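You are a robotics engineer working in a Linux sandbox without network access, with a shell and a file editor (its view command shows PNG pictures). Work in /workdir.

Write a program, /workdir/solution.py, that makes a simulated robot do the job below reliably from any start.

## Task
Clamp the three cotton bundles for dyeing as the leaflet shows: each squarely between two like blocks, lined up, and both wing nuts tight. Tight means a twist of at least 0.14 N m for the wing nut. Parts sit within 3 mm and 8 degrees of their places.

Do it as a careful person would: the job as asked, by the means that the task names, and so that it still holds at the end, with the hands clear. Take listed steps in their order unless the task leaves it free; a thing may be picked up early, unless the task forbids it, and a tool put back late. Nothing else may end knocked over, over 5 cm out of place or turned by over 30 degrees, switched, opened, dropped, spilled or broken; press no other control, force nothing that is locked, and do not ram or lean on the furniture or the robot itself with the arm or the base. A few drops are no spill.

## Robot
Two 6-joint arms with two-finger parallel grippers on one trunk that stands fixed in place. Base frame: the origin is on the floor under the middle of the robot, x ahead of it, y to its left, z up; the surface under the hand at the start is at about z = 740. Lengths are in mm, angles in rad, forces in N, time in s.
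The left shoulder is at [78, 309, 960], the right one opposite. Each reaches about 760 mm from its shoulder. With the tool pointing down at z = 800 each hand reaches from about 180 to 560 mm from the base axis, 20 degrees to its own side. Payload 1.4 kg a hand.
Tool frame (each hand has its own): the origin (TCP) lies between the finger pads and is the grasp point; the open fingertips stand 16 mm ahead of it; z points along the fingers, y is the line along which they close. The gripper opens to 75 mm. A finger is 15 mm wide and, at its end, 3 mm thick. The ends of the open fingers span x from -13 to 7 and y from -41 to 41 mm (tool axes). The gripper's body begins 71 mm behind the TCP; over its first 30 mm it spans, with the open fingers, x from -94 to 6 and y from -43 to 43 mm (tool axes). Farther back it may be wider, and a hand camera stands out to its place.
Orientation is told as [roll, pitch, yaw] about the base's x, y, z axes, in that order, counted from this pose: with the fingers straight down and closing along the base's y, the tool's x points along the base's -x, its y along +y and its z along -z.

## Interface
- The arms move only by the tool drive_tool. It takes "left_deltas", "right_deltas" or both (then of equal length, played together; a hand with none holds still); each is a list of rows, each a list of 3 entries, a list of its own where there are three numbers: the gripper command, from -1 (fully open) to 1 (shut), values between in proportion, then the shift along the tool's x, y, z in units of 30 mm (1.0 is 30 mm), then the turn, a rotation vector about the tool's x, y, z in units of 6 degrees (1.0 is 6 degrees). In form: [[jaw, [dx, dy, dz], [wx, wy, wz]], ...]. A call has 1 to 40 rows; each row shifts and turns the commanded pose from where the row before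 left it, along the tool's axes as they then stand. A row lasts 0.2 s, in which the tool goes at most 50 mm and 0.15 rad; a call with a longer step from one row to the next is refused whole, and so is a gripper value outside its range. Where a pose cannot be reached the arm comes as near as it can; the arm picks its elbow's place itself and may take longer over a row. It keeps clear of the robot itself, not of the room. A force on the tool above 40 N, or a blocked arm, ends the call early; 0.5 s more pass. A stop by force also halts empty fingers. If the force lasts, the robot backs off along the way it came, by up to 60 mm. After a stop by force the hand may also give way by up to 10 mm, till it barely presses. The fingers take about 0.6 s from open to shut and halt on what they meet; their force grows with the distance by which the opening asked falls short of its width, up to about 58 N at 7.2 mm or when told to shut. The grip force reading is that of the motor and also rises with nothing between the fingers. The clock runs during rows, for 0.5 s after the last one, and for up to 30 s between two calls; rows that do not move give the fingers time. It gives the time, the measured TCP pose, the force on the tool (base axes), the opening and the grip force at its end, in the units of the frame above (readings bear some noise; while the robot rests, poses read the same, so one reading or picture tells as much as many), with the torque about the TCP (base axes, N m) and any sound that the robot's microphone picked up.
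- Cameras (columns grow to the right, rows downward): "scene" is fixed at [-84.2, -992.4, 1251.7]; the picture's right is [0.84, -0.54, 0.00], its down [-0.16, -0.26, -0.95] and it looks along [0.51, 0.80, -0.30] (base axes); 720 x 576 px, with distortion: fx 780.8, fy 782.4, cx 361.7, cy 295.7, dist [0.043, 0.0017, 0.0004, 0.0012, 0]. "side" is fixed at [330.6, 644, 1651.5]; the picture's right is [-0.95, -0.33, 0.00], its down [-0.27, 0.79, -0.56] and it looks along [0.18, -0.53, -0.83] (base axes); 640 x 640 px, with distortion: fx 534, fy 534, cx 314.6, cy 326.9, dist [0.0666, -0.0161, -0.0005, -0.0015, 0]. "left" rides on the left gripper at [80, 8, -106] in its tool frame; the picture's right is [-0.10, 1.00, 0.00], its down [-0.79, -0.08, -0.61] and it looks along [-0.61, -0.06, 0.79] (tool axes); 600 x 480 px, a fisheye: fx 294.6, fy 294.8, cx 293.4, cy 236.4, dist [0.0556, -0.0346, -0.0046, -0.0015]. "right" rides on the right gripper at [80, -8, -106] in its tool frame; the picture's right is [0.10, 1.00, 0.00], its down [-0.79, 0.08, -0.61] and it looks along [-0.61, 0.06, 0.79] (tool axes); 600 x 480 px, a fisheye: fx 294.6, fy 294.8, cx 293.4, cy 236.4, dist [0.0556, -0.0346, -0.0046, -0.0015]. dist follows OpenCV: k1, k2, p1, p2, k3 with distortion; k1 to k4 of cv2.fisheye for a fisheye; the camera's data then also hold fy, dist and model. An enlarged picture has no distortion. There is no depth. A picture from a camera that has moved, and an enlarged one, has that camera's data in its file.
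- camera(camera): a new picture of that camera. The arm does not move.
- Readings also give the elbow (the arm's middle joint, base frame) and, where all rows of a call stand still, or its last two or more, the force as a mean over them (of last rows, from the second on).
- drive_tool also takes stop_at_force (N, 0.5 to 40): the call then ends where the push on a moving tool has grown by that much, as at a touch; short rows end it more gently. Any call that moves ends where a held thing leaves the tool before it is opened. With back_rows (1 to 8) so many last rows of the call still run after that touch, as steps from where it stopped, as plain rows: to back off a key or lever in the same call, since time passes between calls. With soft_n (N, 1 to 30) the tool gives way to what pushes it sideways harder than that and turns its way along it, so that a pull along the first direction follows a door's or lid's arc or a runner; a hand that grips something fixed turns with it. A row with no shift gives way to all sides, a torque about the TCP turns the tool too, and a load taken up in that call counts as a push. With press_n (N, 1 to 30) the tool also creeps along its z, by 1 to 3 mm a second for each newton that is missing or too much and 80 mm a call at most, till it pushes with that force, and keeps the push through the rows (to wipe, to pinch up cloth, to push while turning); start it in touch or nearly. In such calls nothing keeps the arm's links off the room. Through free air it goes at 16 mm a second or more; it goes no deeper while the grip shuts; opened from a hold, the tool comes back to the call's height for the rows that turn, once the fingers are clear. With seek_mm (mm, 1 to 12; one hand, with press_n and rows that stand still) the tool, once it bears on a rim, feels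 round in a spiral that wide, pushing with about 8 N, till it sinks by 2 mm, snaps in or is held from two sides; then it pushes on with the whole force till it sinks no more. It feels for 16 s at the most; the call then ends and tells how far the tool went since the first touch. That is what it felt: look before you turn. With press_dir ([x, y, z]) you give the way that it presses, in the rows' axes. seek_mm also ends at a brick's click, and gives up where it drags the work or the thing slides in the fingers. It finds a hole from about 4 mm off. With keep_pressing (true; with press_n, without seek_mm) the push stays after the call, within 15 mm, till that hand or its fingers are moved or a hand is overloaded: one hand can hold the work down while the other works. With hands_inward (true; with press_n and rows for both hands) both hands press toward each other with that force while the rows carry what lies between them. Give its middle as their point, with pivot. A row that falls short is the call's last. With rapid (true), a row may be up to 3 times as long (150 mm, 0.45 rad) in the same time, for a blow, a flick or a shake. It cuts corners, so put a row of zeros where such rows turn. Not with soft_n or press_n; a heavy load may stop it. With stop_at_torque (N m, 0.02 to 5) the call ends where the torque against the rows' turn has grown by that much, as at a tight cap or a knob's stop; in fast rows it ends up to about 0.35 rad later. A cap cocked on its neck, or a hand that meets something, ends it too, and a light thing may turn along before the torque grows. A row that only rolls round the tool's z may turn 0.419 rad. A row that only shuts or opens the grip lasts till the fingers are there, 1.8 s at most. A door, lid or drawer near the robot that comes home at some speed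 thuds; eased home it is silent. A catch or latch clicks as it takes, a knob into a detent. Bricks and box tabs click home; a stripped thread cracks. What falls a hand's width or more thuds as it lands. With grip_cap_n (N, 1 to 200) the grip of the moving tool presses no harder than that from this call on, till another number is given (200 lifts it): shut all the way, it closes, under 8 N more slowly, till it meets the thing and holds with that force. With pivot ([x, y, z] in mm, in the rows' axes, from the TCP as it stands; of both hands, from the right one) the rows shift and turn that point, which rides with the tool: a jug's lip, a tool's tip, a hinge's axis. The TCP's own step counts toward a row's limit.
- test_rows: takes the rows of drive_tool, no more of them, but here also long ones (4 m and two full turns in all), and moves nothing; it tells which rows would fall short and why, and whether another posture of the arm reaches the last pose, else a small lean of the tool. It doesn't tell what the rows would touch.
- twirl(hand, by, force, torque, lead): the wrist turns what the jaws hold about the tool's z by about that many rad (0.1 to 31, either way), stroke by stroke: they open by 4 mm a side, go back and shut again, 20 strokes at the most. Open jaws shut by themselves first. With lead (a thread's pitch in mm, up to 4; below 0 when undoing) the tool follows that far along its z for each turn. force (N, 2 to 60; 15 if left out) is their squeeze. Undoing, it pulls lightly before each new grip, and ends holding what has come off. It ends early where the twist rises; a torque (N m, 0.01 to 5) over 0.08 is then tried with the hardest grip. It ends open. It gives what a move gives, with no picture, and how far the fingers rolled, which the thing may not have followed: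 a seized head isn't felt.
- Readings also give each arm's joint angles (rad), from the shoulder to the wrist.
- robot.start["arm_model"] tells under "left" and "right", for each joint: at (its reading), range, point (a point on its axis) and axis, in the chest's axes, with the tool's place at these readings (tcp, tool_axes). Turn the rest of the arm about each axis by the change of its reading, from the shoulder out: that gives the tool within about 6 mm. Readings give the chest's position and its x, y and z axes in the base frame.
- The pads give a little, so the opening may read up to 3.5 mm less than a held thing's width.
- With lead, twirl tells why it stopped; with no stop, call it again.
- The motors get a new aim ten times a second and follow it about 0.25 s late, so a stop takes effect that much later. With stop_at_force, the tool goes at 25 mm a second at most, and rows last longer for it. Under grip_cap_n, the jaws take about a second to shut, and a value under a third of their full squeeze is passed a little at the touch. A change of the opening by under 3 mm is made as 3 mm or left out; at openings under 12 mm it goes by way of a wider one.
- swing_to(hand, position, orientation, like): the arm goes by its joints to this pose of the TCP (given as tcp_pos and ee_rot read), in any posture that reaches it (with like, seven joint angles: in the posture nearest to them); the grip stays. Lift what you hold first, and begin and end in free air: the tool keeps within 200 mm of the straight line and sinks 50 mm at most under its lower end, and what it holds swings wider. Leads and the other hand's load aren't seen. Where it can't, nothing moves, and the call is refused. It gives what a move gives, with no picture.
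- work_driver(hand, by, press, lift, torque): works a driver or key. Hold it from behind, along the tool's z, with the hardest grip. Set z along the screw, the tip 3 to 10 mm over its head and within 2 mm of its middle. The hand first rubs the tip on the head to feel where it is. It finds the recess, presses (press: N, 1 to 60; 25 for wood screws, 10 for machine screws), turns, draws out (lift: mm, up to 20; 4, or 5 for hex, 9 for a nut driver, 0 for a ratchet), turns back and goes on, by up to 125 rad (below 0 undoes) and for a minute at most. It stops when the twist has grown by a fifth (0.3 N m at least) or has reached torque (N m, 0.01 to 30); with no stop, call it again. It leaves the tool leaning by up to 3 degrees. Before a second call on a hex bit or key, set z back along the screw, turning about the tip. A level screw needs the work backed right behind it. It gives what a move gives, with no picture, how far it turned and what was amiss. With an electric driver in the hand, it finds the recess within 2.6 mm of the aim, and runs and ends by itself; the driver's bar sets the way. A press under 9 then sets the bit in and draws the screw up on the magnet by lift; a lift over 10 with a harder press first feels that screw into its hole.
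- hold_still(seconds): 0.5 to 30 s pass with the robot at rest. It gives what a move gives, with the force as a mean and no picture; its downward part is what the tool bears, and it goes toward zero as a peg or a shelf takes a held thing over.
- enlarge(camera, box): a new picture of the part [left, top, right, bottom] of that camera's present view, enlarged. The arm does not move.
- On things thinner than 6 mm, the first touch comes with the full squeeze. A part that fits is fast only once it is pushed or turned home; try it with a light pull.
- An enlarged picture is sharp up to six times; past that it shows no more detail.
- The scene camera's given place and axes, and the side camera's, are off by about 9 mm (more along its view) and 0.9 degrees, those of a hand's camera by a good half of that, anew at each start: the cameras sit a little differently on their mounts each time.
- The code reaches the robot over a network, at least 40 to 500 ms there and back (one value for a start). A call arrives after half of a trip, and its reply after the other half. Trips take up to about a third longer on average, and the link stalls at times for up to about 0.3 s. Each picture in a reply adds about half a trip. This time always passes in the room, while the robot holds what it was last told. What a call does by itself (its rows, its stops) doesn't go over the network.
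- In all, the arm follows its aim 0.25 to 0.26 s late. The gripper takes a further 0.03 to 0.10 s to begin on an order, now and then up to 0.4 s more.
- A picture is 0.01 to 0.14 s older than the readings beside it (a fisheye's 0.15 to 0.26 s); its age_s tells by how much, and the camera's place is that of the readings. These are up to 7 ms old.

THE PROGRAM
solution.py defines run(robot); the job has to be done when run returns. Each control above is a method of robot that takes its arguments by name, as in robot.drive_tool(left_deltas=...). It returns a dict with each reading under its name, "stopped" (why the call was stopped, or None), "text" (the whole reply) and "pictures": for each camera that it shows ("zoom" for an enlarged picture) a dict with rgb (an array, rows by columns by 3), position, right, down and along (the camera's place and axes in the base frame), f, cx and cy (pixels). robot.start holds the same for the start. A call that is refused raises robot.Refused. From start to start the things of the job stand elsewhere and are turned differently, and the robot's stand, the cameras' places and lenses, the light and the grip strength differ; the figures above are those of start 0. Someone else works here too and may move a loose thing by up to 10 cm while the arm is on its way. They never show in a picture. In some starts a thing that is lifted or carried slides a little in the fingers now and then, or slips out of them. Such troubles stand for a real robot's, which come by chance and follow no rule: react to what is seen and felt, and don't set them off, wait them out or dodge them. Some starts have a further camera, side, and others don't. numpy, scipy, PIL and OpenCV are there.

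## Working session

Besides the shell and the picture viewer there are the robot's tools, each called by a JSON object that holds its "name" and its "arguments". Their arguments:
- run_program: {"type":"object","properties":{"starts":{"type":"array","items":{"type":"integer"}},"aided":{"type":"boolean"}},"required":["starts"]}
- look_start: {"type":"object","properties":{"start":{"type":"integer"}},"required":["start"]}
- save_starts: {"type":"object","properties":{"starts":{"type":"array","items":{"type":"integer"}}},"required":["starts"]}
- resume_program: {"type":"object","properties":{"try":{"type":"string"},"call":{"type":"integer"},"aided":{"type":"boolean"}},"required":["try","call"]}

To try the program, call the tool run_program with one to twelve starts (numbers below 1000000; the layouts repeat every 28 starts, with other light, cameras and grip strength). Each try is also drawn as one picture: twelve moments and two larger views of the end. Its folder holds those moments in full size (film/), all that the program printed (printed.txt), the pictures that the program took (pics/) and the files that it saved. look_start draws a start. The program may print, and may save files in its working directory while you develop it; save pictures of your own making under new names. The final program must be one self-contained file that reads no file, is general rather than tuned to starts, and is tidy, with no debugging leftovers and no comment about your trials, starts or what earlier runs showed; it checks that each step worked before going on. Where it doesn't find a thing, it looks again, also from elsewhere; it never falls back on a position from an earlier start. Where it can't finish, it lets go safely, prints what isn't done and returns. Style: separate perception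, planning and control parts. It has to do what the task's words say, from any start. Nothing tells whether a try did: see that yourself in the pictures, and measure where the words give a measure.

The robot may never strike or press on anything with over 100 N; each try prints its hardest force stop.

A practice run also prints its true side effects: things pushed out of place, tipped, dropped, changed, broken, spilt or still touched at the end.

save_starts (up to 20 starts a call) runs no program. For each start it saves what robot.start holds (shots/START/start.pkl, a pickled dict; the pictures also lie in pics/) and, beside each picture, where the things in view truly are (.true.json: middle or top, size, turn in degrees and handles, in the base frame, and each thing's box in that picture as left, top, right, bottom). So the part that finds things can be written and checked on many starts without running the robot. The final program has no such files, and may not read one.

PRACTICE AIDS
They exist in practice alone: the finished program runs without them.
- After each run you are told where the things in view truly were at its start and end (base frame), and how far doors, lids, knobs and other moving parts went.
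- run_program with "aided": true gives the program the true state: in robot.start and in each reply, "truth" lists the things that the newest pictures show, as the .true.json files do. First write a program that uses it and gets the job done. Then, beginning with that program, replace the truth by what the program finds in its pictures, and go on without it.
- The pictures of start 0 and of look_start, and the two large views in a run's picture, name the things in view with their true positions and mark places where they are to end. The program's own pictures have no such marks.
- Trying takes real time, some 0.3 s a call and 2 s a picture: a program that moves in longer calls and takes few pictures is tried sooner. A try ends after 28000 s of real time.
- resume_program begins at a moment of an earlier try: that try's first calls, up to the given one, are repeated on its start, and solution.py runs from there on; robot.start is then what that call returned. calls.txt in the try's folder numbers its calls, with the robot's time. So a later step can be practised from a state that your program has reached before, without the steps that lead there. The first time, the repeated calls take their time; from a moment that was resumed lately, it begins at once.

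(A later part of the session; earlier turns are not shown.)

```bash
cd /workdir; cat dev/p2_vision.py
```

```text
# ======================================================================================
# Perception: fitting shapes to pictures
# ======================================================================================

def ramp(value, low, high):
    return np.clip((value - low) / (high - low), 0, 1)


def colour_share(rgb, name):
    """How much each pixel looks like the named kind of part, or like the table (0 to 1)."""
    r, g, b = np.moveaxis(rgb, -1, 0)
    top = rgb.max(-1) + 8
    if name == 'table':
        return ramp((np.minimum(g, b) - r) / top, 0.08, 0.20) * ramp((b - g) / top, 0.36, 0.24)
    if name == 'round':
        return ramp((r - g) / top, 0.15, 0.45) * ramp((g - b) / (np.abs(r - b) + 8), 0.22, 0.12)
    if name == 'square':
        return ramp((np.minimum(r, g) - b) / top, 0.28, 0.42) * ramp((r - g) / top, 0.32, 0.22)
    if name == 'triangle':
        return ramp((b - np.maximum(r, g)) / top, 0.16, 0.34)
    if name == 'bundle':
        return ramp((top - 8 - rgb.min(-1)) / top, 0.22, 0.10) * ramp(top, 70, 110)
    if name == 'bar':
        return ramp((r - g) / top, 0.03, 0.18) * ramp((g - b) / (np.abs(r - b) + 4), 0.03, 0.13)
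    if name == 'finger':
        return ramp(top, 75, 45)
    if name == 'base':
        return ramp((r - g) / top, -0.14, -0.04) * ramp(top, 50, 80)
    return 1 - colour_share(rgb, 'table')


def sample(image, uv):
    uv = np.ascontiguousarray(uv, np.float32)
    return cv2.remap(image, uv[..., 0], uv[..., 1], cv2.INTER_LINEAR, borderMode=cv2.BORDER_REPLICATE)


class View:
    """A picture with its lens.  Whatever stands in `screens` hides the things behind it."""

    def __init__(self, picture):
        self.rgb = np.asarray(picture['rgb'], np.float32)
        self.focal = np.array([picture['f'], picture.get('fy', picture['f'])])
        self.centre = np.array([picture['cx'], picture['cy']])
        self.fisheye = picture['dist'] if picture.get('model') == 'fisheye' else None
        self.size = np.array(self.rgb.shape[1::-1])
        axes = np.column_stack([picture['right'], picture['down'], picture['along']])
        self.pose = pose(Rotation.from_matrix(axes).as_matrix(), picture['position'])
        self.screens = []                # (shape, pose in the camera's frame, margin)
        self._shares = {}

    def _fisheye_radius(self, angle):
        return angle * np.polyval([*self.fisheye[::-1], 1.0], angle * angle)

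    def pixels(self, points):
        """Pixels of points given in the camera's frame."""
        if self.fisheye is None:
            return points[..., :2] / np.maximum(points[..., 2:], 1e-3) * self.focal + self.centre
        radius = np.hypot(points[..., 0], points[..., 1]) + 1e-9
        angle = np.minimum(np.arctan2(radius, points[..., 2]), 1.25)
        return points[..., :2] * (self._fisheye_radius(angle) / radius)[..., None] * self.focal + self.centre

    def rays(self, uv):
        flat = (np.asarray(uv, float) - self.centre) / self.focal
        if self.fisheye is None:
            return unit(np.concatenate([flat, np.ones_like(flat[..., :1])], -1))
        angles = np.linspace(0, 1.25, 200)
        angle = np.interp(np.linalg.norm(flat, axis=-1), self._fisheye_radius(angles), angles)
        return np.concatenate([unit(flat) * np.sin(angle)[..., None], np.cos(angle)[..., None]], -1)

    def on_level(self, uv, z):
        """Where in the room the pixels' lines of sight come down to the height z."""
        rays = self.rays(uv) @ self.pose[:3, :3].T
        return self.pose[:3, 3] + rays * ((z - self.pose[2, 3]) / np.minimum(rays[..., 2:], -1e-3))

    def scale(self, point):
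        """Pixels to a millimetre at a point in the camera's frame."""
        return self.focal[0] / length(point)

    def shows(self, points, border=4):
        """Which of the points in the camera's frame lie in the picture and are not hidden."""
        uv = self.pixels(points)
        seen = ((uv >= border) & (uv < self.size - border)).all(1) & (unit(points)[:, 2] > 0.5)
        for shape, place, margin in self.screens:
            back = inverse(place)
            seen &= ~shape.hides(back[:3, 3], apply(back, points), margin)
        return seen

    def share(self, name):
        if name not in self._shares:
            self._shares[name] = colour_share(cv2.GaussianBlur(self.rgb, (0, 0), 0.8), name)
        return self._shares[name]


@dataclass
class Edges:
    """The edge points of a shape that a view shows; normals point outward on the outline."""
    points: np.ndarray
    uv: np.ndarray
    normals: np.ndarray
    outline: np.ndarray
    half_widths: np.ndarray              # in pixels, where a point is the middle of a rod
    shown: float                         # their share of all the edges that face the camera


def project_edges(view, shape, place):
    rows = shape.edges(inverse(place)[:3, 3])
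    seen = view.shows(apply(place, rows[:, :3]))
    points, tangents, outward, radii = np.split(rows[seen], (3, 6, 9), axis=1)
    in_camera = apply(place, points)
    uv = view.pixels(in_camera)
    along = unit(view.pixels(apply(place, points + 0.1 * tangents)) - uv)
    normals = along[:, ::-1] * (1, -1)
    side = ((view.pixels(apply(place, points + 0.1 * outward)) - uv) * normals).sum(1)
    normals[side < 0] *= -1
    sideways = unit(np.cross(in_camera, tangents @ place[:3, :3].T))
    half_widths = np.abs(((view.pixels(in_camera + radii * sideways) - uv) * normals).sum(1))
    return Edges(points, uv, normals, outward.any(1), half_widths, float(seen.mean()))


def colour_slope(view, uv, normals, offsets):
    """The colour along each normal at evenly spaced offsets, and its rate of change."""
    line = uv[:, None] + normals[:, None] * offsets[:, None]
    along = (normals[:, ::-1] * (1, -1))[:, None]
    profile = sum(sample(view.rgb, line + k * along) for k in (-1.2, 0, 1.2)) / 3
    step = offsets[1] - offsets[0]
    return profile, gaussian_filter1d(profile, 0.8 / step, axis=1, order=1) / step


def edge_strength(view, uv, normals, offsets):
    profile, slope = colour_slope(view, uv, normals, offsets)
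    return np.linalg.norm(slope, axis=2) * np.sqrt(150 / (profile.max(2) + 25))


def rod_strength(view, uv, normals, half_widths, offsets):
    """How well a grey strip of the given width on a coloured ground fits at each offset."""
    def colour_at(across):
        line = uv[:, None] + normals[:, None] * (offsets + across[:, None])[..., None]
        along = (normals[:, ::-1] * (1, -1))[:, None]
        rgb = sum(sample(view.rgb, line + k * along) for k in (-1.5, 0, 1.5)) / 3
        return (rgb - rgb.mean(2, keepdims=True)) / (rgb.mean(2, keepdims=True) + 60)

    gap = 0.8 + 0.15 * half_widths
    steps = []
    for side in (-1, 1):
        inner, outer = (np.linalg.norm(colour_at(side * (0.93 * half_widths + k * gap)), axis=2) for k in (-1, 1))
        steps.append(np.maximum(outer - inner, 0))
    return gaussian_filter1d(150 * np.sqrt(steps[0] * steps[1]), 1.5, axis=1)


def find_edges(view, shape, edges, reach):
    """The offset along its normal to the picture's edge for each edge point, and its weight."""
    offsets = np.arange(-reach - 2, reach + 2.01, 0.5)
    strength = edge_strength(view, edges.uv, edges.normals, offsets)
    rods = edges.half_widths > 0
    if rods.any():
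        strength[rods] = rod_strength(view, edges.uv[rods], edges.normals[rods], edges.half_widths[rods], offsets)
    peaks = (strength >= np.roll(strength, 1, 1)) & (strength > np.roll(strength, -1, 1))
    peaks &= np.abs(offsets) <= reach
    merit = np.minimum(strength, 12 + 0.25 * strength) * peaks
    if edges.outline.any():
        line = edges.uv[:, None] + edges.normals[:, None] * offsets[:, None]
        inner, outer = (sample(view.share(shape.name), line + k * edges.normals[:, None]) for k in (-2.5, 2.5))
        merit *= np.where(edges.outline[:, None], 0.3 + np.clip(inner - outer, -0.25, 0.7), 1)
    best = np.argmax(merit * np.exp(-(offsets / reach) ** 2), axis=1).clip(1, len(offsets) - 2)
    rows = np.arange(len(best))
    a, b, c = (strength[rows, best + k] for k in (-1, 0, 1))
    fine = np.clip(0.5 * (a - c) / np.minimum(a - 2 * b + c, -1e-6), -1, 1)
    return offsets[best] + 0.5 * fine, ramp(merit[rows, best], 1.5, 8)


@dataclass
class Fit:
    """A shape's pose in a camera's frame, and what the picture says of a small twist from there."""
    place: np.ndarray
    support: float                       # the share of its edge points that lie on an edge
    shown: float
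    information: np.ndarray
    pull: np.ndarray                     # the information times the twist that the picture asks for


def edge_jacobian(view, edges, place):
    """The edge points' pixels, and how they move with a twist and with a swelling of the outline."""
    uv = view.pixels(apply(place, edges.points))
    slopes = np.stack([((view.pixels(apply(place, edges.points + 0.05 * axis)) - uv) * edges.normals).sum(1)
                       for axis in np.eye(3)], 1) / 0.05
    return uv, np.c_[slopes, np.cross(edges.points, slopes), edges.outline]


def shared_error(view, edges, place, grain):
    """The covariance of the error that blur and glare give to a fit, however many points it has."""
    middle = edges.points.mean(0)
    sight = middle - inverse(place)[:3, 3]
    angle = 2.5 * grain / np.ptp(edges.uv, axis=0).max()
    covariance = np.diag([(0.7 * grain / view.scale(sight)) ** 2] * 3 + [angle ** 2] * 3)
    covariance[:3, :3] += np.outer(sight, sight) * angle ** 2
    return adjoint(shift(*middle)) @ covariance @ adjoint(shift(*middle)).T


def refine(view, shape, place, anchor, doubt, reach):
    """Fit the shape's edges to the picture's; `doubt` is the covariance about `anchor`, in its axes."""
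    prior = np.linalg.inv(doubt)
    for reach in [*np.geomspace(reach, 2.5, 2 + int(2.5 * math.log(reach / 2.5))), 2.0]:
        edges = project_edges(view, shape, place)
        if len(edges.uv) < 12:
            return Fit(place, 0.0, edges.shown, np.zeros((6, 6)), np.zeros(6))
        grain = 0.3 + 0.08 * view.scale(apply(place, edges.points).mean(0))
        offsets, weights = find_edges(view, shape, edges, reach)
        targets = edges.uv + offsets[:, None] * edges.normals
        swelling = 0.0
        for scale in (0.6 * reach, 0.35 * reach, 0.3 * reach):
            uv, jacobian = edge_jacobian(view, edges, place)
            misses = ((targets - uv) * edges.normals).sum(1)
            trust = weights / (1 + ((misses - swelling * edges.outline) / max(scale, grain)) ** 2)
            weighted = jacobian * trust[:, None] / (4 * grain ** 2)
            full, pull = weighted.T @ jacobian, weighted.T @ misses
            stiffness = full[6, 6] + 1 / grain ** 2
            information = full[:6, :6] - np.outer(full[6, :6], full[6, :6]) / stiffness
            reduced = pull[:6] - full[6, :6] * pull[6] / stiffness
            step = np.linalg.solve(information + prior, reduced + prior @ twist_between(place, anchor))
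            swelling = (pull[6] - full[6, :6] @ step) / stiffness
            place = place @ twist_pose(step)
    close = np.exp(-((misses - swelling * edges.outline) / (0.5 + 2 * grain)) ** 2)
    damping = np.linalg.inv(np.eye(6) + information @ shared_error(view, edges, place, grain))
    return Fit(place, float(np.mean(weights * close)), edges.shown,
               damping @ information, damping @ (reduced - information @ step))


def slide_to_match(view, shape, place, reach):
    """Slide the shape across the picture by up to `reach` pixels; gives the best score and pose."""
    edges = project_edges(view, shape, place)
    if len(edges.uv) < 12:
        return -1.0, place
    some = np.flatnonzero(edges.half_widths == 0)[::max(1, len(edges.uv) // 110)]
    uv, normals, outline = edges.uv[some], edges.normals[some], edges.outline[some]
    step = max(1.0, reach / 20)
    grid = np.arange(-reach, reach + 0.01, step)
    slides = np.stack(np.meshgrid(grid, grid), -1).reshape(-1, 2)
    at = uv[:, None] + slides
    gap = (1.0 + step) * normals[:, None]
    across = np.linalg.norm(sample(view.rgb, at + gap) - sample(view.rgb, at - gap), axis=2)
    gap = gap[..., ::-1] * (1, -1)
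    along = np.linalg.norm(sample(view.rgb, at + gap) - sample(view.rgb, at - gap), axis=2)
    score = ramp(across - along, 4, 40).mean(0)
    if outline.any():
        at, gap = at[outline], (2.0 + step) * normals[outline, None]
        share = view.share(shape.name)
        score += (sample(share, at - gap) - sample(share, at + gap)).mean(0)
    score *= 1 - 0.1 * (slides ** 2).sum(1) / reach ** 2
    best = int(np.argmax(score))
    middle = uv.mean(0)
    before, after = view.rays([middle, middle + slides[best]])
    distance = length(apply(place, edges.points).mean(0))
    return float(score[best]), shift(*(after - before) * distance) @ place


def match(view, shape, expected, doubt):
    """The best fit of the shape about its expected pose in the camera's frame."""
    scale = view.scale(expected[:3, 3])
    slide = np.clip(3.5 * scale * math.sqrt(np.linalg.eigvalsh(doubt[:3, :3])[-1]), 5, 130)
    yaw_range = min(2.5 * math.sqrt(doubt[5, 5]), shape.symmetry / 2)
    count = int(yaw_range / max(5 / (scale * shape.radius), 0.05 if shape.radius > 60 else 0.2) + 0.5)
    slid = [slide_to_match(view, shape, expected @ turn(z=yaw), slide)
            for yaw in np.linspace(-yaw_range, yaw_range, 2 * count + 3)[1:-1]]
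    turning = math.sqrt(np.trace(doubt[3:5, 3:5]) + min(doubt[5, 5], 0.05 ** 2))
    reach = np.clip(scale * shape.radius * 2 * turning + slide / 15, 4, 20)
    fits = [refine(view, shape, place, expected, 4 * doubt, reach)
            for _, place in sorted(slid, key=lambda s: -s[0])[:3]]
    return max(fits, key=lambda fit: fit.support)


def colour_match(view, shape, place):
    """How far what the view shows of the shape's upper face has the shape's colour."""
    points = shape.solids[0].points
    points = apply(place, points[points[:, 2] > points[:, 2].max() - 0.1] * (0.8, 0.8, 1))
    points = points[view.shows(points)]
    if not shape.coloured or not len(points):
        return 1.0
    return float(sample(view.share(shape.name), view.pixels(points)[None]).mean())


def patches(view, shape):
    """Poses in the room for the patches that have the shape's colour and size and lie on the table."""
    mask = (view.share(shape.name) > 0.5).astype(np.uint8)
    if shape is NUT:
        mask = cv2.morphologyEx(mask, cv2.MORPH_CLOSE, np.ones((3, 3)))
    else:
        mask = cv2.morphologyEx(mask, cv2.MORPH_OPEN, np.ones((7, 7) if shape is BASE else (3, 3)))
    long, short = np.sort(np.ptp(shape.corners[:, :2], axis=0))[::-1]
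    least = 0.4 if shape is NUT else 0.75
    count, labels, stats, _ = cv2.connectedComponentsWithStats(mask)
    for label in np.flatnonzero(stats[1:, cv2.CC_STAT_AREA] >= 25) + 1:
        patch = (labels == label).astype(np.uint8)
        around = cv2.dilate(patch, np.ones((11, 11))) > cv2.dilate(patch, np.ones((5, 5)))
        ground = view.on_level(np.argwhere(patch)[:, ::-1], TABLE_Z + 12)
        middle, sides, angle = cv2.minAreaRect(ground[:, :2].astype(np.float32))
        if (view.share('table')[around].mean() > 0.45
                and least * long < max(sides) < 1.2 * long + 35 and least * short < min(sides) < 1.2 * short + 35):
            yield level_pose(*middle, TABLE_Z, angle * DEG + (math.pi / 2 if sides[1] > sides[0] else 0))
```

```bash
cd /workdir; cat dev/p3_arm.py dev/p4_scene.py
```

```text
# ======================================================================================
# Perception: one estimate of the arms' errors and the parts' places
# ======================================================================================

UNKNOWNS = 132


class Estimate:
    """A Kalman filter over everything that the pictures tell about."""

    def __init__(self):
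        self.covariance = np.zeros((UNKNOWNS, UNKNOWNS))
        self.unknowns = []

    def doubt(self, uncertain):
        return uncertain.slope @ self.covariance @ uncertain.slope.T + np.diag(np.square([0.1] * 3 + [0.001] * 3))

    def weigh(self, uncertain, fit):
        """The correction of all unknowns that a fit of this pose asks for, its gain, and its surprise."""
        doubt = self.doubt(uncertain)
        axes = np.kron(np.eye(2), uncertain.value[:3, :3].T @ fit.place[:3, :3])
        information = axes @ fit.information @ axes.T
        damping = np.linalg.inv(np.eye(6) + information @ doubt)
        force = damping @ (information @ twist_between(uncertain.value, fit.place) + axes @ fit.pull)
        spread = self.covariance @ uncertain.slope.T
        return spread @ force, spread @ damping @ information @ spread.T, math.sqrt(abs(force @ doubt @ force))

    def absorb(self, uncertain, fit):
        correction, gain, _ = self.weigh(uncertain, fit)
        self.covariance -= (gain + gain.T) / 2
        for unknown in self.unknowns:
            unknown.correct(correction[unknown.rows])


class Uncertain:
    """A pose, and how a small twist of it depends on the estimate's unknowns."""

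    def __init__(self, value, rows=slice(0, 0), slope=0.0):
        self.value = value
        self.slope = np.zeros((6, UNKNOWNS))
        self.slope[:, rows] = slope

    def __matmul__(self, other):
        return Uncertain(self.value @ other.value, slice(None), adjoint(inverse(other.value)) @ self.slope + other.slope)

    def inverse(self):
        return Uncertain(inverse(self.value), slice(None), -adjoint(self.value) @ self.slope)


class Unknown:
    """A pose or a list of numbers in the estimate; a spread is a list of standard deviations."""

    def __init__(self, estimate, value, spread):
        first = estimate.unknowns[-1].rows.stop if estimate.unknowns else 0
        self.rows = slice(first, first + len(spread))
        self.covariance = estimate.covariance
        self.value = value
        self.loosen(spread)
        estimate.unknowns.append(self)

    def loosen(self, spread, kept=1.0):
        self.covariance[self.rows] *= kept
        self.covariance[:, self.rows] *= kept
        self.covariance[self.rows, self.rows] += np.diag(np.square(spread))

    def reset(self, value, spread):
        self.value = value
        self.loosen(spread, kept=0.0)

    def correct(self, step):
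        self.value = self.value + step if self.value.ndim == 1 else self.value @ twist_pose(step)

    def uncertain(self):
        return Uncertain(self.value, self.rows, np.eye(6))


def spread(sideways, up, tilt, yaw):
    """Standard deviations of a twist, from millimetres and degrees."""
    return np.array([sideways, sideways, up, tilt * DEG, tilt * DEG, yaw * DEG])


SHOULDER_OUT, UPPER_ARM, FOREARM, WRIST_LINK = 20.0, 264.0, 252.2, 74.0
WRIST_IN_TOOL = np.array([-44.0, 0.0, -166.3])
JOINT_RANGES = np.array([(-1.6, 1.6), (-1.2, 1.9), (0.36, 2.65), (-1.1, 1.70), (-1.35, 1.35), (-1.98, 1.98)])
ARM_ERRORS = np.r_[np.array([0.6, 1.0, 1.0, 4.0, 4.0, 6.0, 1.0, 1.0, 1.0, 0.25, 0.7, 0.25]) * DEG, 20, 20, 20]
DRIFT = spread(1.4, 1.0, 0.3, 0.25)


class Arm:
    """An arm's readings, and how its true pose differs from them.

    The joints are: azimuth, upper arm from upright, bend of elbow, bend of wrist, lean, roll.
    The errors are an offset for each, six terms of sag and a shift of the whole arm; what they
    leave out is the drift, which holds only near the pose at which it was seen.
    """

    def __init__(self, name, estimate, reply):
        self.name = name
        self.side = 1 if name == 'left' else -1
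        self.root = np.array([60.0, 300.0 * self.side, 960.0])
        self.errors = Unknown(estimate, np.zeros(len(ARM_ERRORS)), ARM_ERRORS)
        self.drift = Unknown(estimate, np.eye(4), DRIFT)
        self.mount = Unknown(estimate, np.eye(4), spread(4, 4, 0.5, 0.5))
        self.lens = self.read = None
        self.note(reply)
        usual = tool_pose(self.point(0.0, 420, 820), 0.0, 0.15)
        position_is_about_right = Fit(usual, 1.0, 1.0, np.diag([1 / 5 ** 2] * 3 + [0] * 3), np.zeros(6))
        estimate.absorb(self.uncertain(usual), position_is_about_right)

    def note(self, reply):
        turned = Rotation.from_euler('xyz', reply[self.name + '_ee_rot']).as_matrix()
        self.note_pose(pose(turned @ FINGERS_DOWN, reply[self.name + '_tcp_pos']))
        self.opening = reply[self.name + '_grip_width']

    def note_pose(self, read):
        if self.read is not None:
            step = twist_between(self.read, read)
            kept = math.exp(-(length(step[:3]) + 150 * length(step[3:])) / 150)
            self.drift.value = blend(np.eye(4), self.drift.value, kept)
            self.drift.loosen(DRIFT * math.sqrt(1 - kept ** 2), kept)
        self.read = read

    def point(self, azimuth, radius, z):
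        return np.r_[(self.root + radius * heading(azimuth))[:2], z]

    def polar(self, point):
        x, y = point[:2] - self.root[:2]
        return math.atan2(y, x), math.hypot(x, y)

    def joints(self, tool):
        """The joint angles for a pose; beyond the arm's length, those of the stretched arm."""
        x, y, z = apply(tool, WRIST_IN_TOOL) - self.root
        azimuth = math.atan2(y, x)
        local = rotation((0, 0, -azimuth)) @ tool[:3, :3]
        lean = math.asin(max(-1.0, min(1.0, local[1, 2])))
        slope = math.atan2(local[0, 2], local[2, 2]) % (2 * math.pi)
        roll = math.atan2(-local[1, 0], local[1, 1])
        out = math.hypot(x, y) - SHOULDER_OUT - WRIST_LINK * math.sin(slope)
        up = z - WRIST_LINK * math.cos(slope)
        cosine = (out * out + up * up - UPPER_ARM ** 2 - FOREARM ** 2) / (2 * UPPER_ARM * FOREARM)
        elbow = math.acos(max(-1.0, min(1.0, cosine)))
        upper = math.atan2(out, up) - math.atan2(FOREARM * math.sin(elbow), UPPER_ARM + FOREARM * math.cos(elbow))
        return np.array([azimuth, upper, elbow, slope - upper - elbow, lean, roll])

    def forward(self, joints):
        azimuth, upper, elbow, wrist, lean, roll = joints
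        slopes = np.cumsum([upper, elbow, wrist])
        links = np.array([UPPER_ARM, FOREARM, WRIST_LINK])
        centre = self.point(azimuth, SHOULDER_OUT + links @ np.sin(slopes), self.root[2] + links @ np.cos(slopes))
        turned = Rotation.from_euler('ZYX', (azimuth, slopes[2], -lean)).as_matrix() @ rotation((0, 0, -roll))
        return pose(turned, centre - turned @ WRIST_IN_TOOL)

    def true_pose(self, read, errors=None):
        errors = self.errors.value if errors is None else errors
        joints = self.joints(read)
        upper, forearm, hand = np.cumsum(joints[1:4])
        sag = errors[6:12] * np.sin([upper, forearm, hand, joints[5] + math.pi / 2, joints[4], joints[5]])
        bent = joints + errors[:6] + (0, sag[0], sag[1], sag[2] + sag[3], sag[4] + sag[5], 0)
        return shift(*errors[12:]) @ self.forward(bent) @ inverse(self.forward(joints)) @ read

    def reading_for(self, tool, rounds=3):
        """What the arm must read for the tool to truly stand at this pose."""
        read = tool
        for _ in range(rounds):
            read = read @ inverse(self.true_pose(read) @ self.drift.value) @ tool
        return read

    def slack(self, tool):
        """How far the joints stay inside their ranges at this pose; below zero it is out of reach."""
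        joints = self.joints(self.reading_for(tool, rounds=1))
        return float(np.minimum(joints - JOINT_RANGES[:, 0], JOINT_RANGES[:, 1] - joints).min())

    @property
    def pose(self):
        return self.true_pose(self.read) @ self.drift.value

    def uncertain(self, read=None):
        read = self.read if read is None else read
        tool = self.true_pose(read)
        slope = [twist_between(tool, self.true_pose(read, self.errors.value + 1e-4 * step)) / 1e-4
                 for step in np.eye(len(ARM_ERRORS))]
        return Uncertain(tool, self.errors.rows, np.transpose(slope)) @ self.drift.uncertain()

    def camera_in_tool(self):
        return Uncertain(self.lens) @ self.mount.uncertain()


ON_TABLE = spread(1000, 0.3, 0.3, 60)
NUDGED = spread(2.5, 0.3, 0.3, 4)
IN_FINGERS = spread(2.5, 2.0, 3, 3)


class Part:
    """A thing of the job.  Its holder is None for the table, else the base or an arm."""

    def __init__(self, shape, estimate):
        self.shape = shape
        self.local = Unknown(estimate, np.eye(4), ON_TABLE)
        self.holder = None
        self.found = False

    def put(self, holder, place, doubt):
        """From now on the part moves with this holder; `place` is its pose in the room."""
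        self.holder = holder
        self.local.reset(place if holder is None else inverse(holder.pose) @ place,
                         np.r_[doubt[:5], min(doubt[5], self.shape.symmetry / 4)])

    @property
    def pose(self):
        return self.local.value if self.holder is None else self.holder.pose @ self.local.value

    @property
    def position(self):
        return self.pose[:3, 3]

    def uncertain(self):
        return self.local.uncertain() if self.holder is None else self.holder.uncertain() @ self.local.uncertain()


# ======================================================================================
# Perception: looking with the hands' cameras
# ======================================================================================

GOOD_SUPPORT = 0.5
FISHEYE_SIZE = np.array([600, 480])


def flat_on_table(place):
    return level_pose(*place[:2, 3], TABLE_Z, yaw_of(place))


class Scene:
    """All that is known of the arms, the table and the parts, and the ways to learn more."""

    def __init__(self, robot):
        self.robot = robot
        self.estimate = Estimate()
        self.arms = [Arm(name, self.estimate, robot.start) for name in ('left', 'right')]
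        self.fisheyes = {arm: View(robot.start['pictures'][arm.name]) for arm in self.arms}
        kinds = BLOCKS * 2 + [BUNDLE] * 3 + [BAR, BASE] + [NUT] * 2
        self.parts = [Part(shape, self.estimate) for shape in kinds]
        self.base = self.parts[kinds.index(BASE)]
        self.table_outline = np.zeros((0, 2), np.float32)

    def standing(self, *but):
        """The parts whose places are known and that no hand holds."""
        return [part for part in self.parts if part.found and not isinstance(part.holder, Arm) and part not in but]

    def room_on_table(self, point):
        """How far a point lies inside the table's edge."""
        return cv2.pointPolygonTest(self.table_outline, (float(point[0]), float(point[1])), True)

    # ---------------------------------------------------------------- pictures

    def _view(self, arm, reply):
        view = View(next(iter(reply['pictures'].values())))
        if arm.lens is None:
            arm.lens = inverse(arm.read) @ view.pose
        arm.note_pose(view.pose @ inverse(arm.lens))
        view.arm = arm
        return view

    def wide_view(self, arm):
        return self._view(arm, self.robot.camera(camera=arm.name))

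    def close_view(self, arm, points, border):
        """An enlarged picture that holds the points in the room, with so many pixels about them."""
        uv = self.fisheyes[arm].pixels(apply(inverse(arm.pose @ arm.camera_in_tool().value), points))
        half = np.clip(np.ptp(uv, axis=0).max() / 2 + border, 50, 160)
        middle = np.clip((uv.min(0) + uv.max(0)) / 2, half, FISHEYE_SIZE - half)
        box = [int(side) for side in (*(middle - half), *(middle + half))]
        return self._view(arm, self.robot.enlarge(camera=arm.name, box=box))

    def _stage(self, view, part=None):
        """Give the view its present best pose, and as screens all that may hide the part."""
        tool = inverse(view.arm.camera_in_tool().value)
        view.pose = view.arm.pose @ inverse(tool)
        view.screens = [(finger_shape(round(view.arm.opening)), tool, 1.5), (PALM, tool, 2.0)]
        for other in self.parts:
            if part is not None and other.found and other is not part:
                margin = 1.5 if other.position[2] > part.position[2] + 3 else -0.5
                view.screens.append((other.shape, inverse(view.pose) @ other.pose, margin))

    def _in_camera(self, view, part):
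        if part.holder is view.arm:
            return view.arm.camera_in_tool().inverse() @ part.local.uncertain()
        return (view.arm.uncertain() @ view.arm.camera_in_tool()).inverse() @ part.uncertain()

    # ---------------------------------------------------------------- measuring

    def calibrate_camera(self, arm):
        """Learn from the open fingers where the camera sits on the hand."""
        view = self._view(arm, self.robot.enlarge(camera=arm.name, box=[170, 120, 430, 380]))
        expected = arm.camera_in_tool().inverse()
        view.screens = [(PALM, expected.value, 8.0)]
        fit = match(view, finger_shape(WIDEST_OPENING), expected.value, self.estimate.doubt(expected))
        if fit.support > 0.35:
            self.estimate.absorb(expected, fit)
        return fit.support > 0.35

    def shown(self, view, part):
        """The share of the part's edges that the view should show."""
        self._stage(view, part)
        return project_edges(view, part.shape, inverse(view.pose) @ part.pose).shown

    def _fit(self, view, part, known=np.zeros((6, 6))):
        self._stage(view, part)
        expected = self._in_camera(view, part)
        doubt = np.linalg.inv(np.linalg.inv(self.estimate.doubt(expected)) + known)
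        fit = match(view, part.shape, expected.value, doubt)
        if fit.shown < 0.12 or colour_match(view, part.shape, fit.place) < 0.5:
            fit.support = 0.0
        return fit

    def measure(self, view, part):
        """Look for the part about where it is thought to be, and learn from it if it is there."""
        fit = self._fit(view, part)
        if fit.support < GOOD_SUPPORT:
            return False
        expected = self._in_camera(view, part)
        if self.estimate.weigh(expected, fit)[2] > 4.5:
            part.local.loosen(3 * (NUDGED if part.holder is None else IN_FINGERS))
        self.estimate.absorb(self._in_camera(view, part), fit)
        return True

    def _adopt(self, view, part, guesses):
        """Give the part the place of a patch, if its shape fits there."""
        before, fits = part.pose, []
        for guess in guesses:
            part.put(None, guess, ON_TABLE)
            sight = unit(apply(inverse(guess), view.pose[:3, 3]))
            known = np.diag([0, 0, 0, 0, 0, (3 * DEG) ** -2 if part.shape.radius > 60 else 0.0])
            known[:3, :3] = (np.eye(3) - np.outer(sight, sight)) / 4 ** 2
            fits.append(self._fit(view, part, known))
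        fit = max(fits, key=lambda fit: fit.support)
        if fit.support < GOOD_SUPPORT + 0.1 or fit.shown < 0.7:
            part.put(None, before, ON_TABLE)
            return False
        part.put(None, flat_on_table(view.pose @ fit.place), ON_TABLE)
        self.estimate.absorb(self._in_camera(view, part), fit)
        part.found = True
        return True

    def _taken(self, view, place):
        """Whether a known part stands at this place or hides it."""
        point = place[:3, 3] + (0, 0, 10)
        for other in (part for part in self.parts if part.found):
            back = inverse(other.pose)
            if other.shape.hides(apply(back, view.pose[:3, 3]), apply(back, [point]), 7.0)[0]:
                return True
        return False

    def discover(self, view):
        """Search a wide view for the parts whose places are not known."""
        for shape in BLOCKS + [BUNDLE, BAR, BASE, NUT]:
            missing = [part for part in self.parts if part.shape is shape and not part.found]
            self._stage(view)
            for place in list(patches(view, shape))[:6] if missing else []:
                self._stage(view)
                clear = view.shows(apply(inverse(view.pose), [place[:3, 3]]))[0]
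                if not missing or not clear or self._taken(view, place) or length(place[:3, 3] - view.pose[:3, 3]) > 560:
                    continue
                part = min(missing, key=lambda part: length(part.position - place[:3, 3]))
                source = self.close_view(view.arm, [place[:3, 3] + (0, 0, 10)], 50) if shape is NUT else view
                if self._adopt(source, part, [place, place @ turn(z=math.pi)] if shape is BASE else [place]):
                    missing.remove(part)

    def _note_table(self, view):
        self._stage(view)
        mask = cv2.erode((view.share('table') > 0.7).astype(np.uint8), np.ones((7, 7)))
        _, labels, stats, _ = cv2.connectedComponentsWithStats(mask)
        large = np.isin(labels, np.flatnonzero(stats[1:, cv2.CC_STAT_AREA] > 3000) + 1)
        ground = view.on_level(np.argwhere(large)[::7, ::-1], TABLE_Z)
        ground = ground[np.linalg.norm(ground - view.pose[:3, 3], axis=1) < 500, :2].astype(np.float32)
        if len(ground):
            self.table_outline = cv2.convexHull(np.vstack([self.table_outline, ground]))[:, 0]

    def measure_closely(self, arm, part, points=None):
        """Measure the part in an enlarged picture of it, or of these points in the room."""
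        if points is None:
            points = apply(part.pose, part.shape.corners)
        return self.measure(self.close_view(arm, points, 14), part)

    def scan(self, arm):
        """Take a wide view: follow up the parts on the table, note which are gone, find missing ones.

        Gives the parts that were seen.
        """
        view = self.wide_view(arm)
        seen = []
        for part in sorted(self.standing(), key=lambda part: length(part.position - arm.pose[:3, 3]) - part.shape.radius):
            shown = self.shown(view, part)
            distance = length(part.position - view.pose[:3, 3])
            if part.holder is not None or shown < 0.3 or distance > (260 if part.shape is NUT else 480):
                continue
            if self.measure(view, part):
                seen.append(part)
            elif shown > 0.75 and distance < 380 and part.shape is not NUT:
                part.found = False
        unknown = [part for part in self.parts if not part.found]
        self.discover(view)
        seen += [part for part in unknown if part.found]
        if len(seen) > 1:
            self._note_table(view)
        return seen
```

```bash
cd /workdir; cat dev/p5_plan.py dev/p6_control.py
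```

```text
# ======================================================================================
# Planning
# ======================================================================================

@dataclass
class Grip:
    """How a kind of part is held."""
    width: float
    force: float
    tip_height: float                    # of the fingertips over the part's underside
    yaw: float = 0.0                     # of the tool in the part's frame
    across: float = 0.0                  # from the part's origin to the middle between the jaws
    ahead: float = 0.0

    @property
    def opening(self):
        return min(WIDEST_OPENING, round(self.width + 22))


GRIPS = {'round': Grip(38, 30, 6.5), 'square': Grip(33, 30, 6.5), 'triangle': Grip(37.5, 30, 6.5, across=6.25),
         'bundle': Grip(52, 15, 4.5), 'bar': Grip(40, 55, 2.5, ahead=45), 'nut': Grip(36, 25, 6.0, yaw=math.pi / 2)}
STUD_GRIP = Grip(6, 55, 50)
PITCHES = np.array([14, 3, 24, 33, 41, 46]) * DEG
FINE_PITCHES = PITCHES[:3]
PAD_MIDDLE, FINGERTIP = np.array([-1.0, 0.0, 11.0]), np.array([6.5, 0.0, 16.0])
LOOK_HEIGHT = 45.0
EASY_REACH = 490.0


def grasp_pose(grip, pitch, flip=0.0):
    """The tool's pose in the frame of a part that it grips."""
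    tool = tool_pose((0, 0, 0), 0.0, pitch)
    tool[:3, 3] = grip.ahead - apply(tool, PAD_MIDDLE)[0], 0, grip.tip_height - apply(tool, FINGERTIP)[2]
    return shift(y=grip.across) @ turn(z=grip.yaw + flip) @ tool


def tool_yaw(tool):
    return math.atan2(-tool[0, 1], tool[1, 1])


def gap(shape, place, part):
    """About the least distance between a shape at a pose and a part, if it is under 40 mm."""
    points = apply(place, shape.points)
    near = (points[:, 2] < part.position[2] + part.shape.height + 40) & \
        (np.linalg.norm(points[:, :2] - part.position[:2], axis=1) < part.shape.radius + 60)
    if not near.any():
        return 40.0
    return float(min(part.shape.distance(apply(inverse(part.pose), points[near])).min(),
                     shape.distance(apply(inverse(place) @ part.pose, part.shape.points)).min(), 40.0))


@dataclass
class Move:
    """An arm that takes a part by a grasp, and the pose to which it is to bring the part."""
    cost: float
    arm: Arm
    grasp: np.ndarray
    goal: np.ndarray


class Planner:
    """Chooses arms, grasps, places and paths from what the scene knows."""

    def __init__(self, scene):
        self.scene = scene

    def clearance(self, shape, place, *ignored):
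        return min((gap(shape, place, part) for part in self.scene.standing(*ignored)), default=40.0)

    # ---------------------------------------------------------------- paths

    @staticmethod
    def within_reach(arm, tool):
        """The pose, drawn in or raised forward as far as the elbow and the wrist need it."""
        for _ in range(40):
            elbow, wrist = arm.joints(arm.reading_for(tool, rounds=1))[2:4]
            azimuth = arm.polar(tool[:3, 3])[0]
            if elbow < JOINT_RANGES[2, 0] - 0.03:
                tool = shift(*-4 * heading(azimuth)) @ tool
            elif wrist > JOINT_RANGES[3, 1]:
                tool = pose(rotation(1.5 * DEG * heading(azimuth - math.pi / 2)) @ tool[:3, :3], tool[:3, 3])
            else:
                break
        return tool

    def sweep(self, arm, start, end):
        """Poses from start to end, round the arm's root and the way that the wrist can turn."""
        def unfold(tool):
            azimuth, radius = arm.polar(tool[:3, 3])
            yaw = azimuth + wrap(tool_yaw(tool) - azimuth)
            return np.array([azimuth, radius, tool[2, 3], yaw]), turn(z=-yaw) @ pose(tool[:3, :3])

        (first, first_lean), (last, last_lean) = unfold(start), unfold(end)
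        count = 1 + int(max(length(end[:3, 3] - start[:3, 3]) / 30, abs(last[3] - first[3]) / 0.25))
        poses = []
        for share in np.linspace(0, 1, count + 1):
            azimuth, radius, z, yaw = first + (last - first) * share
            tool = level_pose(*arm.point(azimuth, radius, z), yaw) @ blend(first_lean, last_lean, share)
            poses.append(self.within_reach(arm, tool))
        return poses

    def route(self, arm, goal):
        """Up, across and down to the goal, no higher than is needed to pass well clear of things."""
        start = arm.pose
        bodies = [(gripper_shape(5 * math.ceil(arm.opening / 5)), np.eye(4))]
        bodies += [(part.shape, part.local.value) for part in self.scene.parts if part.holder is arm]
        for height in TABLE_Z + np.array([40, 65, 90, 115, 135, 160]):
            path = self.sweep(arm, *(shift(z=max(0, height - tool[2, 3])) @ tool for tool in (start, goal)))
            if all(self.clearance(shape, tool @ local) > 14 for tool in path for shape, local in bodies):
                break
        return path

    # ---------------------------------------------------------------- grasps

    def strain(self, arm, tool, opening, *ignored):
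        """How awkward it is to work at this pose of the tool; infinite where it cannot be done."""
        slack = arm.slack(tool)
        if slack < 0 or arm.slack(shift(z=30) @ tool) < -0.02:
            return math.inf
        gripper = gripper_shape(opening)
        clearance = self.clearance(gripper, tool, *ignored)
        if clearance < 2.5 or apply(tool, gripper.corners)[:, 2].min() < TABLE_Z + 1.5:
            return math.inf
        return 4 * max(0.0, 0.2 - slack) + max(0.0, 1 - clearance / 12) + 0.15 * abs(arm.joints(tool)[5])

    def best_turn(self, arm, part, place, grasp, *ignored):
        """The least strain of holding the part at a place by this grasp, and the place turned to suit."""
        opening = GRIPS[part.shape.name].opening
        turned = [place @ like for like in part.shape.likenesses()]
        return min(((self.strain(arm, each @ grasp, opening, part, *ignored), each) for each in turned),
                   key=lambda option: option[0])

    def pickups(self, part, pitches):
        """For each arm and way to hold the part: its cost, the arm and the grasp."""
        grip = GRIPS[part.shape.name]
        for arm, pitch, flip in itertools.product(self.scene.arms, pitches, (0.0, math.pi)[:1 + bool(grip.across)]):
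            if arm.polar(part.position)[1] < 720:
                grasp = grasp_pose(grip, pitch, flip)
                strain, turned = self.best_turn(arm, part, part.pose, grasp)
                if strain < math.inf:
                    yield strain + 2.5 * abs(pitch - PITCHES[0]), arm, inverse(part.pose) @ turned @ grasp

    def direct(self, part, goal, pitches, ignored=()):
        """The easiest way to take the part to the goal in one go, or None."""
        moves = [Move(cost + self.best_turn(arm, part, goal, grasp, *ignored)[0], arm, grasp, goal)
                 for cost, arm, grasp in self.pickups(part, pitches)]
        return min((move for move in moves if move.cost < math.inf), key=lambda move: move.cost, default=None)

    def free_spots(self, part, kept_free=()):
        """Points on the table with room for the part, each with how much room there is."""
        grid = np.array([(x, y, TABLE_Z + 5) for x in range(240, 620, 20) for y in range(-640, 660, 20)], float)
        room = np.array([self.scene.room_on_table(point) for point in grid]) - 12
        for shape, place in [(other.shape, other.pose) for other in self.scene.standing(part)] + list(kept_free):
            room = np.minimum(room, shape.solids[0].distance(apply(inverse(place), grid)))
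        room -= part.shape.radius
        return zip(grid[room > 12] - (0, 0, 5), room[room > 12])

    def relay(self, part, receiver, kept_free=()):
        """A move that sets the part down on the table where the receiving arm gets at it well, or None."""
        pickups = sorted(self.pickups(part, PITCHES), key=lambda pickup: pickup[0])
        spots, moves = list(self.free_spots(part, kept_free)), []
        for arm in {pickup[1] for pickup in pickups}:
            def awkwardness(spot):
                point, room = spot
                return (max(0, abs(receiver.polar(point)[1] - 370) - 80) / 25 + max(0, arm.polar(point)[1] - 480) / 80
                        + max(0, 50 - room) / 15 + length(point - part.position) / 400)

            for spot in sorted(spots, key=awkwardness)[:8]:
                azimuths = [each.polar(spot[0])[0] for each in (arm, receiver)]
                goal = level_pose(*spot[0], np.mean(azimuths) - GRIPS[part.shape.name].yaw)
                moves += [Move(cost + awkwardness(spot) + self.best_turn(arm, part, goal, grasp)[0], arm, grasp, goal)
                          for cost, _, grasp in [pickup for pickup in pickups if pickup[1] is arm][:4]]
        return min((move for move in moves if move.cost < math.inf), key=lambda move: move.cost, default=None)

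    # ---------------------------------------------------------------- the base

    @staticmethod
    def stretch(arm, base_pose):
        """By how much the studs lie outside the ring in which the arm works at ease."""
        radii = [arm.polar(apply(base_pose, (x, 0, 0)))[1] for x in (*STUDS, 0)]
        return max(max(radii) - EASY_REACH, 260 - min(radii))

    def builder(self):
        """The arm that reaches the base best."""
        return min(self.scene.arms, key=lambda arm: self.stretch(arm, self.scene.base.pose))

    def base_move(self):
        """Where to slide the base so that one arm reaches both studs: the path, and the parts in its way."""
        base, best = self.scene.base, (math.inf, None, [])
        steps = range(-200, 201, 20)
        goals = [level_pose(*base.position + (x, y, 0), yaw_of(base.pose) + yaw * DEG)
                 for x in steps for y in steps for yaw in (0, -12, 12, -25, 25, -40, 40)]
        options = []
        for goal in goals:
            stretch = min(self.stretch(arm, goal) for arm in self.scene.arms)
            if stretch < -8:
                ends = apply(goal, [(x, 0, 0) for x in STUDS]) - apply(base.pose, [(x, 0, 0) for x in STUDS])
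                twist = abs(wrap(yaw_of(goal) - yaw_of(base.pose)))
                options.append((np.linalg.norm(ends, axis=1).mean() + 100 * twist + 2 * max(0, stretch + 25), goal))
        for cost, goal in sorted(options, key=lambda option: option[0]):
            if cost > best[0]:
                break
            if min(self.scene.room_on_table(corner) for corner in apply(goal, BASE.solids[0].vertices)) < 15:
                continue
            path = [blend(base.pose, goal, share) for share in np.linspace(0, 1, 6)[1:]]
            gaps = {part: [BASE.solids[0].distance(apply(inverse(place) @ part.pose, part.shape.corners)).min()
                           for place in path] for part in self.scene.standing(base) if part.holder is None}
            in_way = [part for part in gaps if min(gaps[part]) < 10 or gaps[part][-1] < 22]
            cost += sum(1000 if part.shape is BAR else 90 for part in in_way)
            best = min(best, (cost, path, in_way), key=lambda option: option[0])
        return best[1:]

    def stud_grasp(self, path):
        """The easiest arm and grasp by which to slide the base along the path, or None."""
        base, moves = self.scene.base, []
        for arm, x, pitch, yaw in itertools.product(self.scene.arms, STUDS, PITCHES[:4], np.arange(0, 360, 20) * DEG):
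            grasp = shift(x) @ turn(z=yaw) @ grasp_pose(STUD_GRIP, pitch)
            cost = sum(self.strain(arm, place @ grasp, 40, base) for place in (base.pose, path[-1]))
            travel = length((path[-1] @ grasp - base.pose @ grasp)[:3, 3])
            moves.append(Move(cost + pitch - travel / 30, arm, grasp, path[-1]))
        return min((move for move in moves if move.cost < math.inf), key=lambda move: move.cost, default=None)


# ======================================================================================
# Control
# ======================================================================================

FAST, SLOW, CREEP = 36.0, 12.0, 4.0      # millimetres in a row
ROW_TURN = 0.13
MOST_ROWS = 40


class Trouble(Exception):
    """A step went wrong, and has to be planned anew."""


def rows_between(start, end, jaw, speed):
    """The rows of a straight move between two readings."""
    twist = twist_between(start, end)
    count = max(1, math.ceil(max(length(twist[:3]) / speed, length(twist[3:]) / ROW_TURN)))
    return [[jaw, (rotation(-twist[3:] * k / count) @ twist[:3] / count / 30).tolist(),
             (twist[3:] / count / (6 * DEG)).tolist()] for k in range(count)]


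class Hand:
    """Moves an arm's tool to true poses, and works its gripper."""

    def __init__(self, robot, planner, arm):
        self.robot, self.planner, self.arm = robot, planner, arm
        self.jaw = -1.0
        self.reply = robot.start

    def _still(self, count):
        return [[self.jaw, [0, 0, 0], [0, 0, 0]]] * count

    def _send(self, rows, **options):
        """Play the rows; tells whether they ran to their end."""
        for first in range(0, len(rows), MOST_ROWS):
            self.reply = self.robot.drive_tool(**{self.arm.name + '_deltas': rows[first:first + MOST_ROWS]}, **options)
            self.arm.note(self.reply)
            if self.reply['stopped']:
                return False
        return True

    def drive(self, *legs, speed=FAST, rest=2, **options):
        """Go along each leg, a list of poses, with a pause between one leg and the next."""
        rows, at = [], self.arm.read
        for leg in legs:
            for tool in leg:
                read = self.arm.reading_for(tool)
                rows += rows_between(at, read, self.jaw, speed)
                at = read
            rows += self._still(1)
        if not self._send(rows + self._still(rest - 1), **options):
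            raise Trouble(self.reply['stopped'])
        if length((self.arm.read - at)[:3, 3]) > 15:
            raise Trouble('the arm did not get there')

    def _run_up(self, goal):
        """A pose from which the joints come to the goal always the same way, which takes up their play."""
        sideways = heading(self.arm.polar(goal[:3, 3])[0] + math.pi / 2)
        return pose(rotation((0, 0, 1 * DEG)) @ goal[:3, :3], goal[:3, 3] + 4 * sideways + (0, 0, 6))

    def travel(self, goal):
        """Go to a pose in free air, over the top of whatever stands between."""
        goal = self.planner.within_reach(self.arm, goal)
        run_up = self._run_up(goal)
        step = twist_between(self.arm.pose, goal)
        near = length((goal - self.arm.pose)[:2, 3]) < 12 and length(step[3:]) < 0.2
        route = [] if near else self.planner.route(self.arm, run_up)
        self.drive(*[leg for leg in (route[:1], route[1:], [run_up], [goal]) if leg])

    def rise(self, height, speed=SLOW):
        self.drive([self.planner.within_reach(self.arm, shift(z=height) @ self.arm.pose)], speed=speed)

    def set_opening(self, opening):
        """The fingers go to this opening during the next move."""
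        self.jaw = 1 - 2 * opening / WIDEST_OPENING

    def open(self, opening):
        self.set_opening(opening)
        self._send(self._still(3))

    def close(self, force):
        """Shut the fingers with this force; gives the width of what they hold."""
        self.jaw = 1.0
        self._send(self._still(6), grip_cap_n=force)
        return self.arm.opening

    def parked(self):
        azimuth, radius = self.arm.polar(self.arm.pose[:3, 3])
        return azimuth * self.arm.side > 0 and self.arm.pose[2, 3] > TABLE_Z + 150

    def park(self):
        azimuth = 25 * DEG * self.arm.side
        self.travel(tool_pose(self.arm.point(azimuth, 280, 940), azimuth, PITCHES[0]))
```

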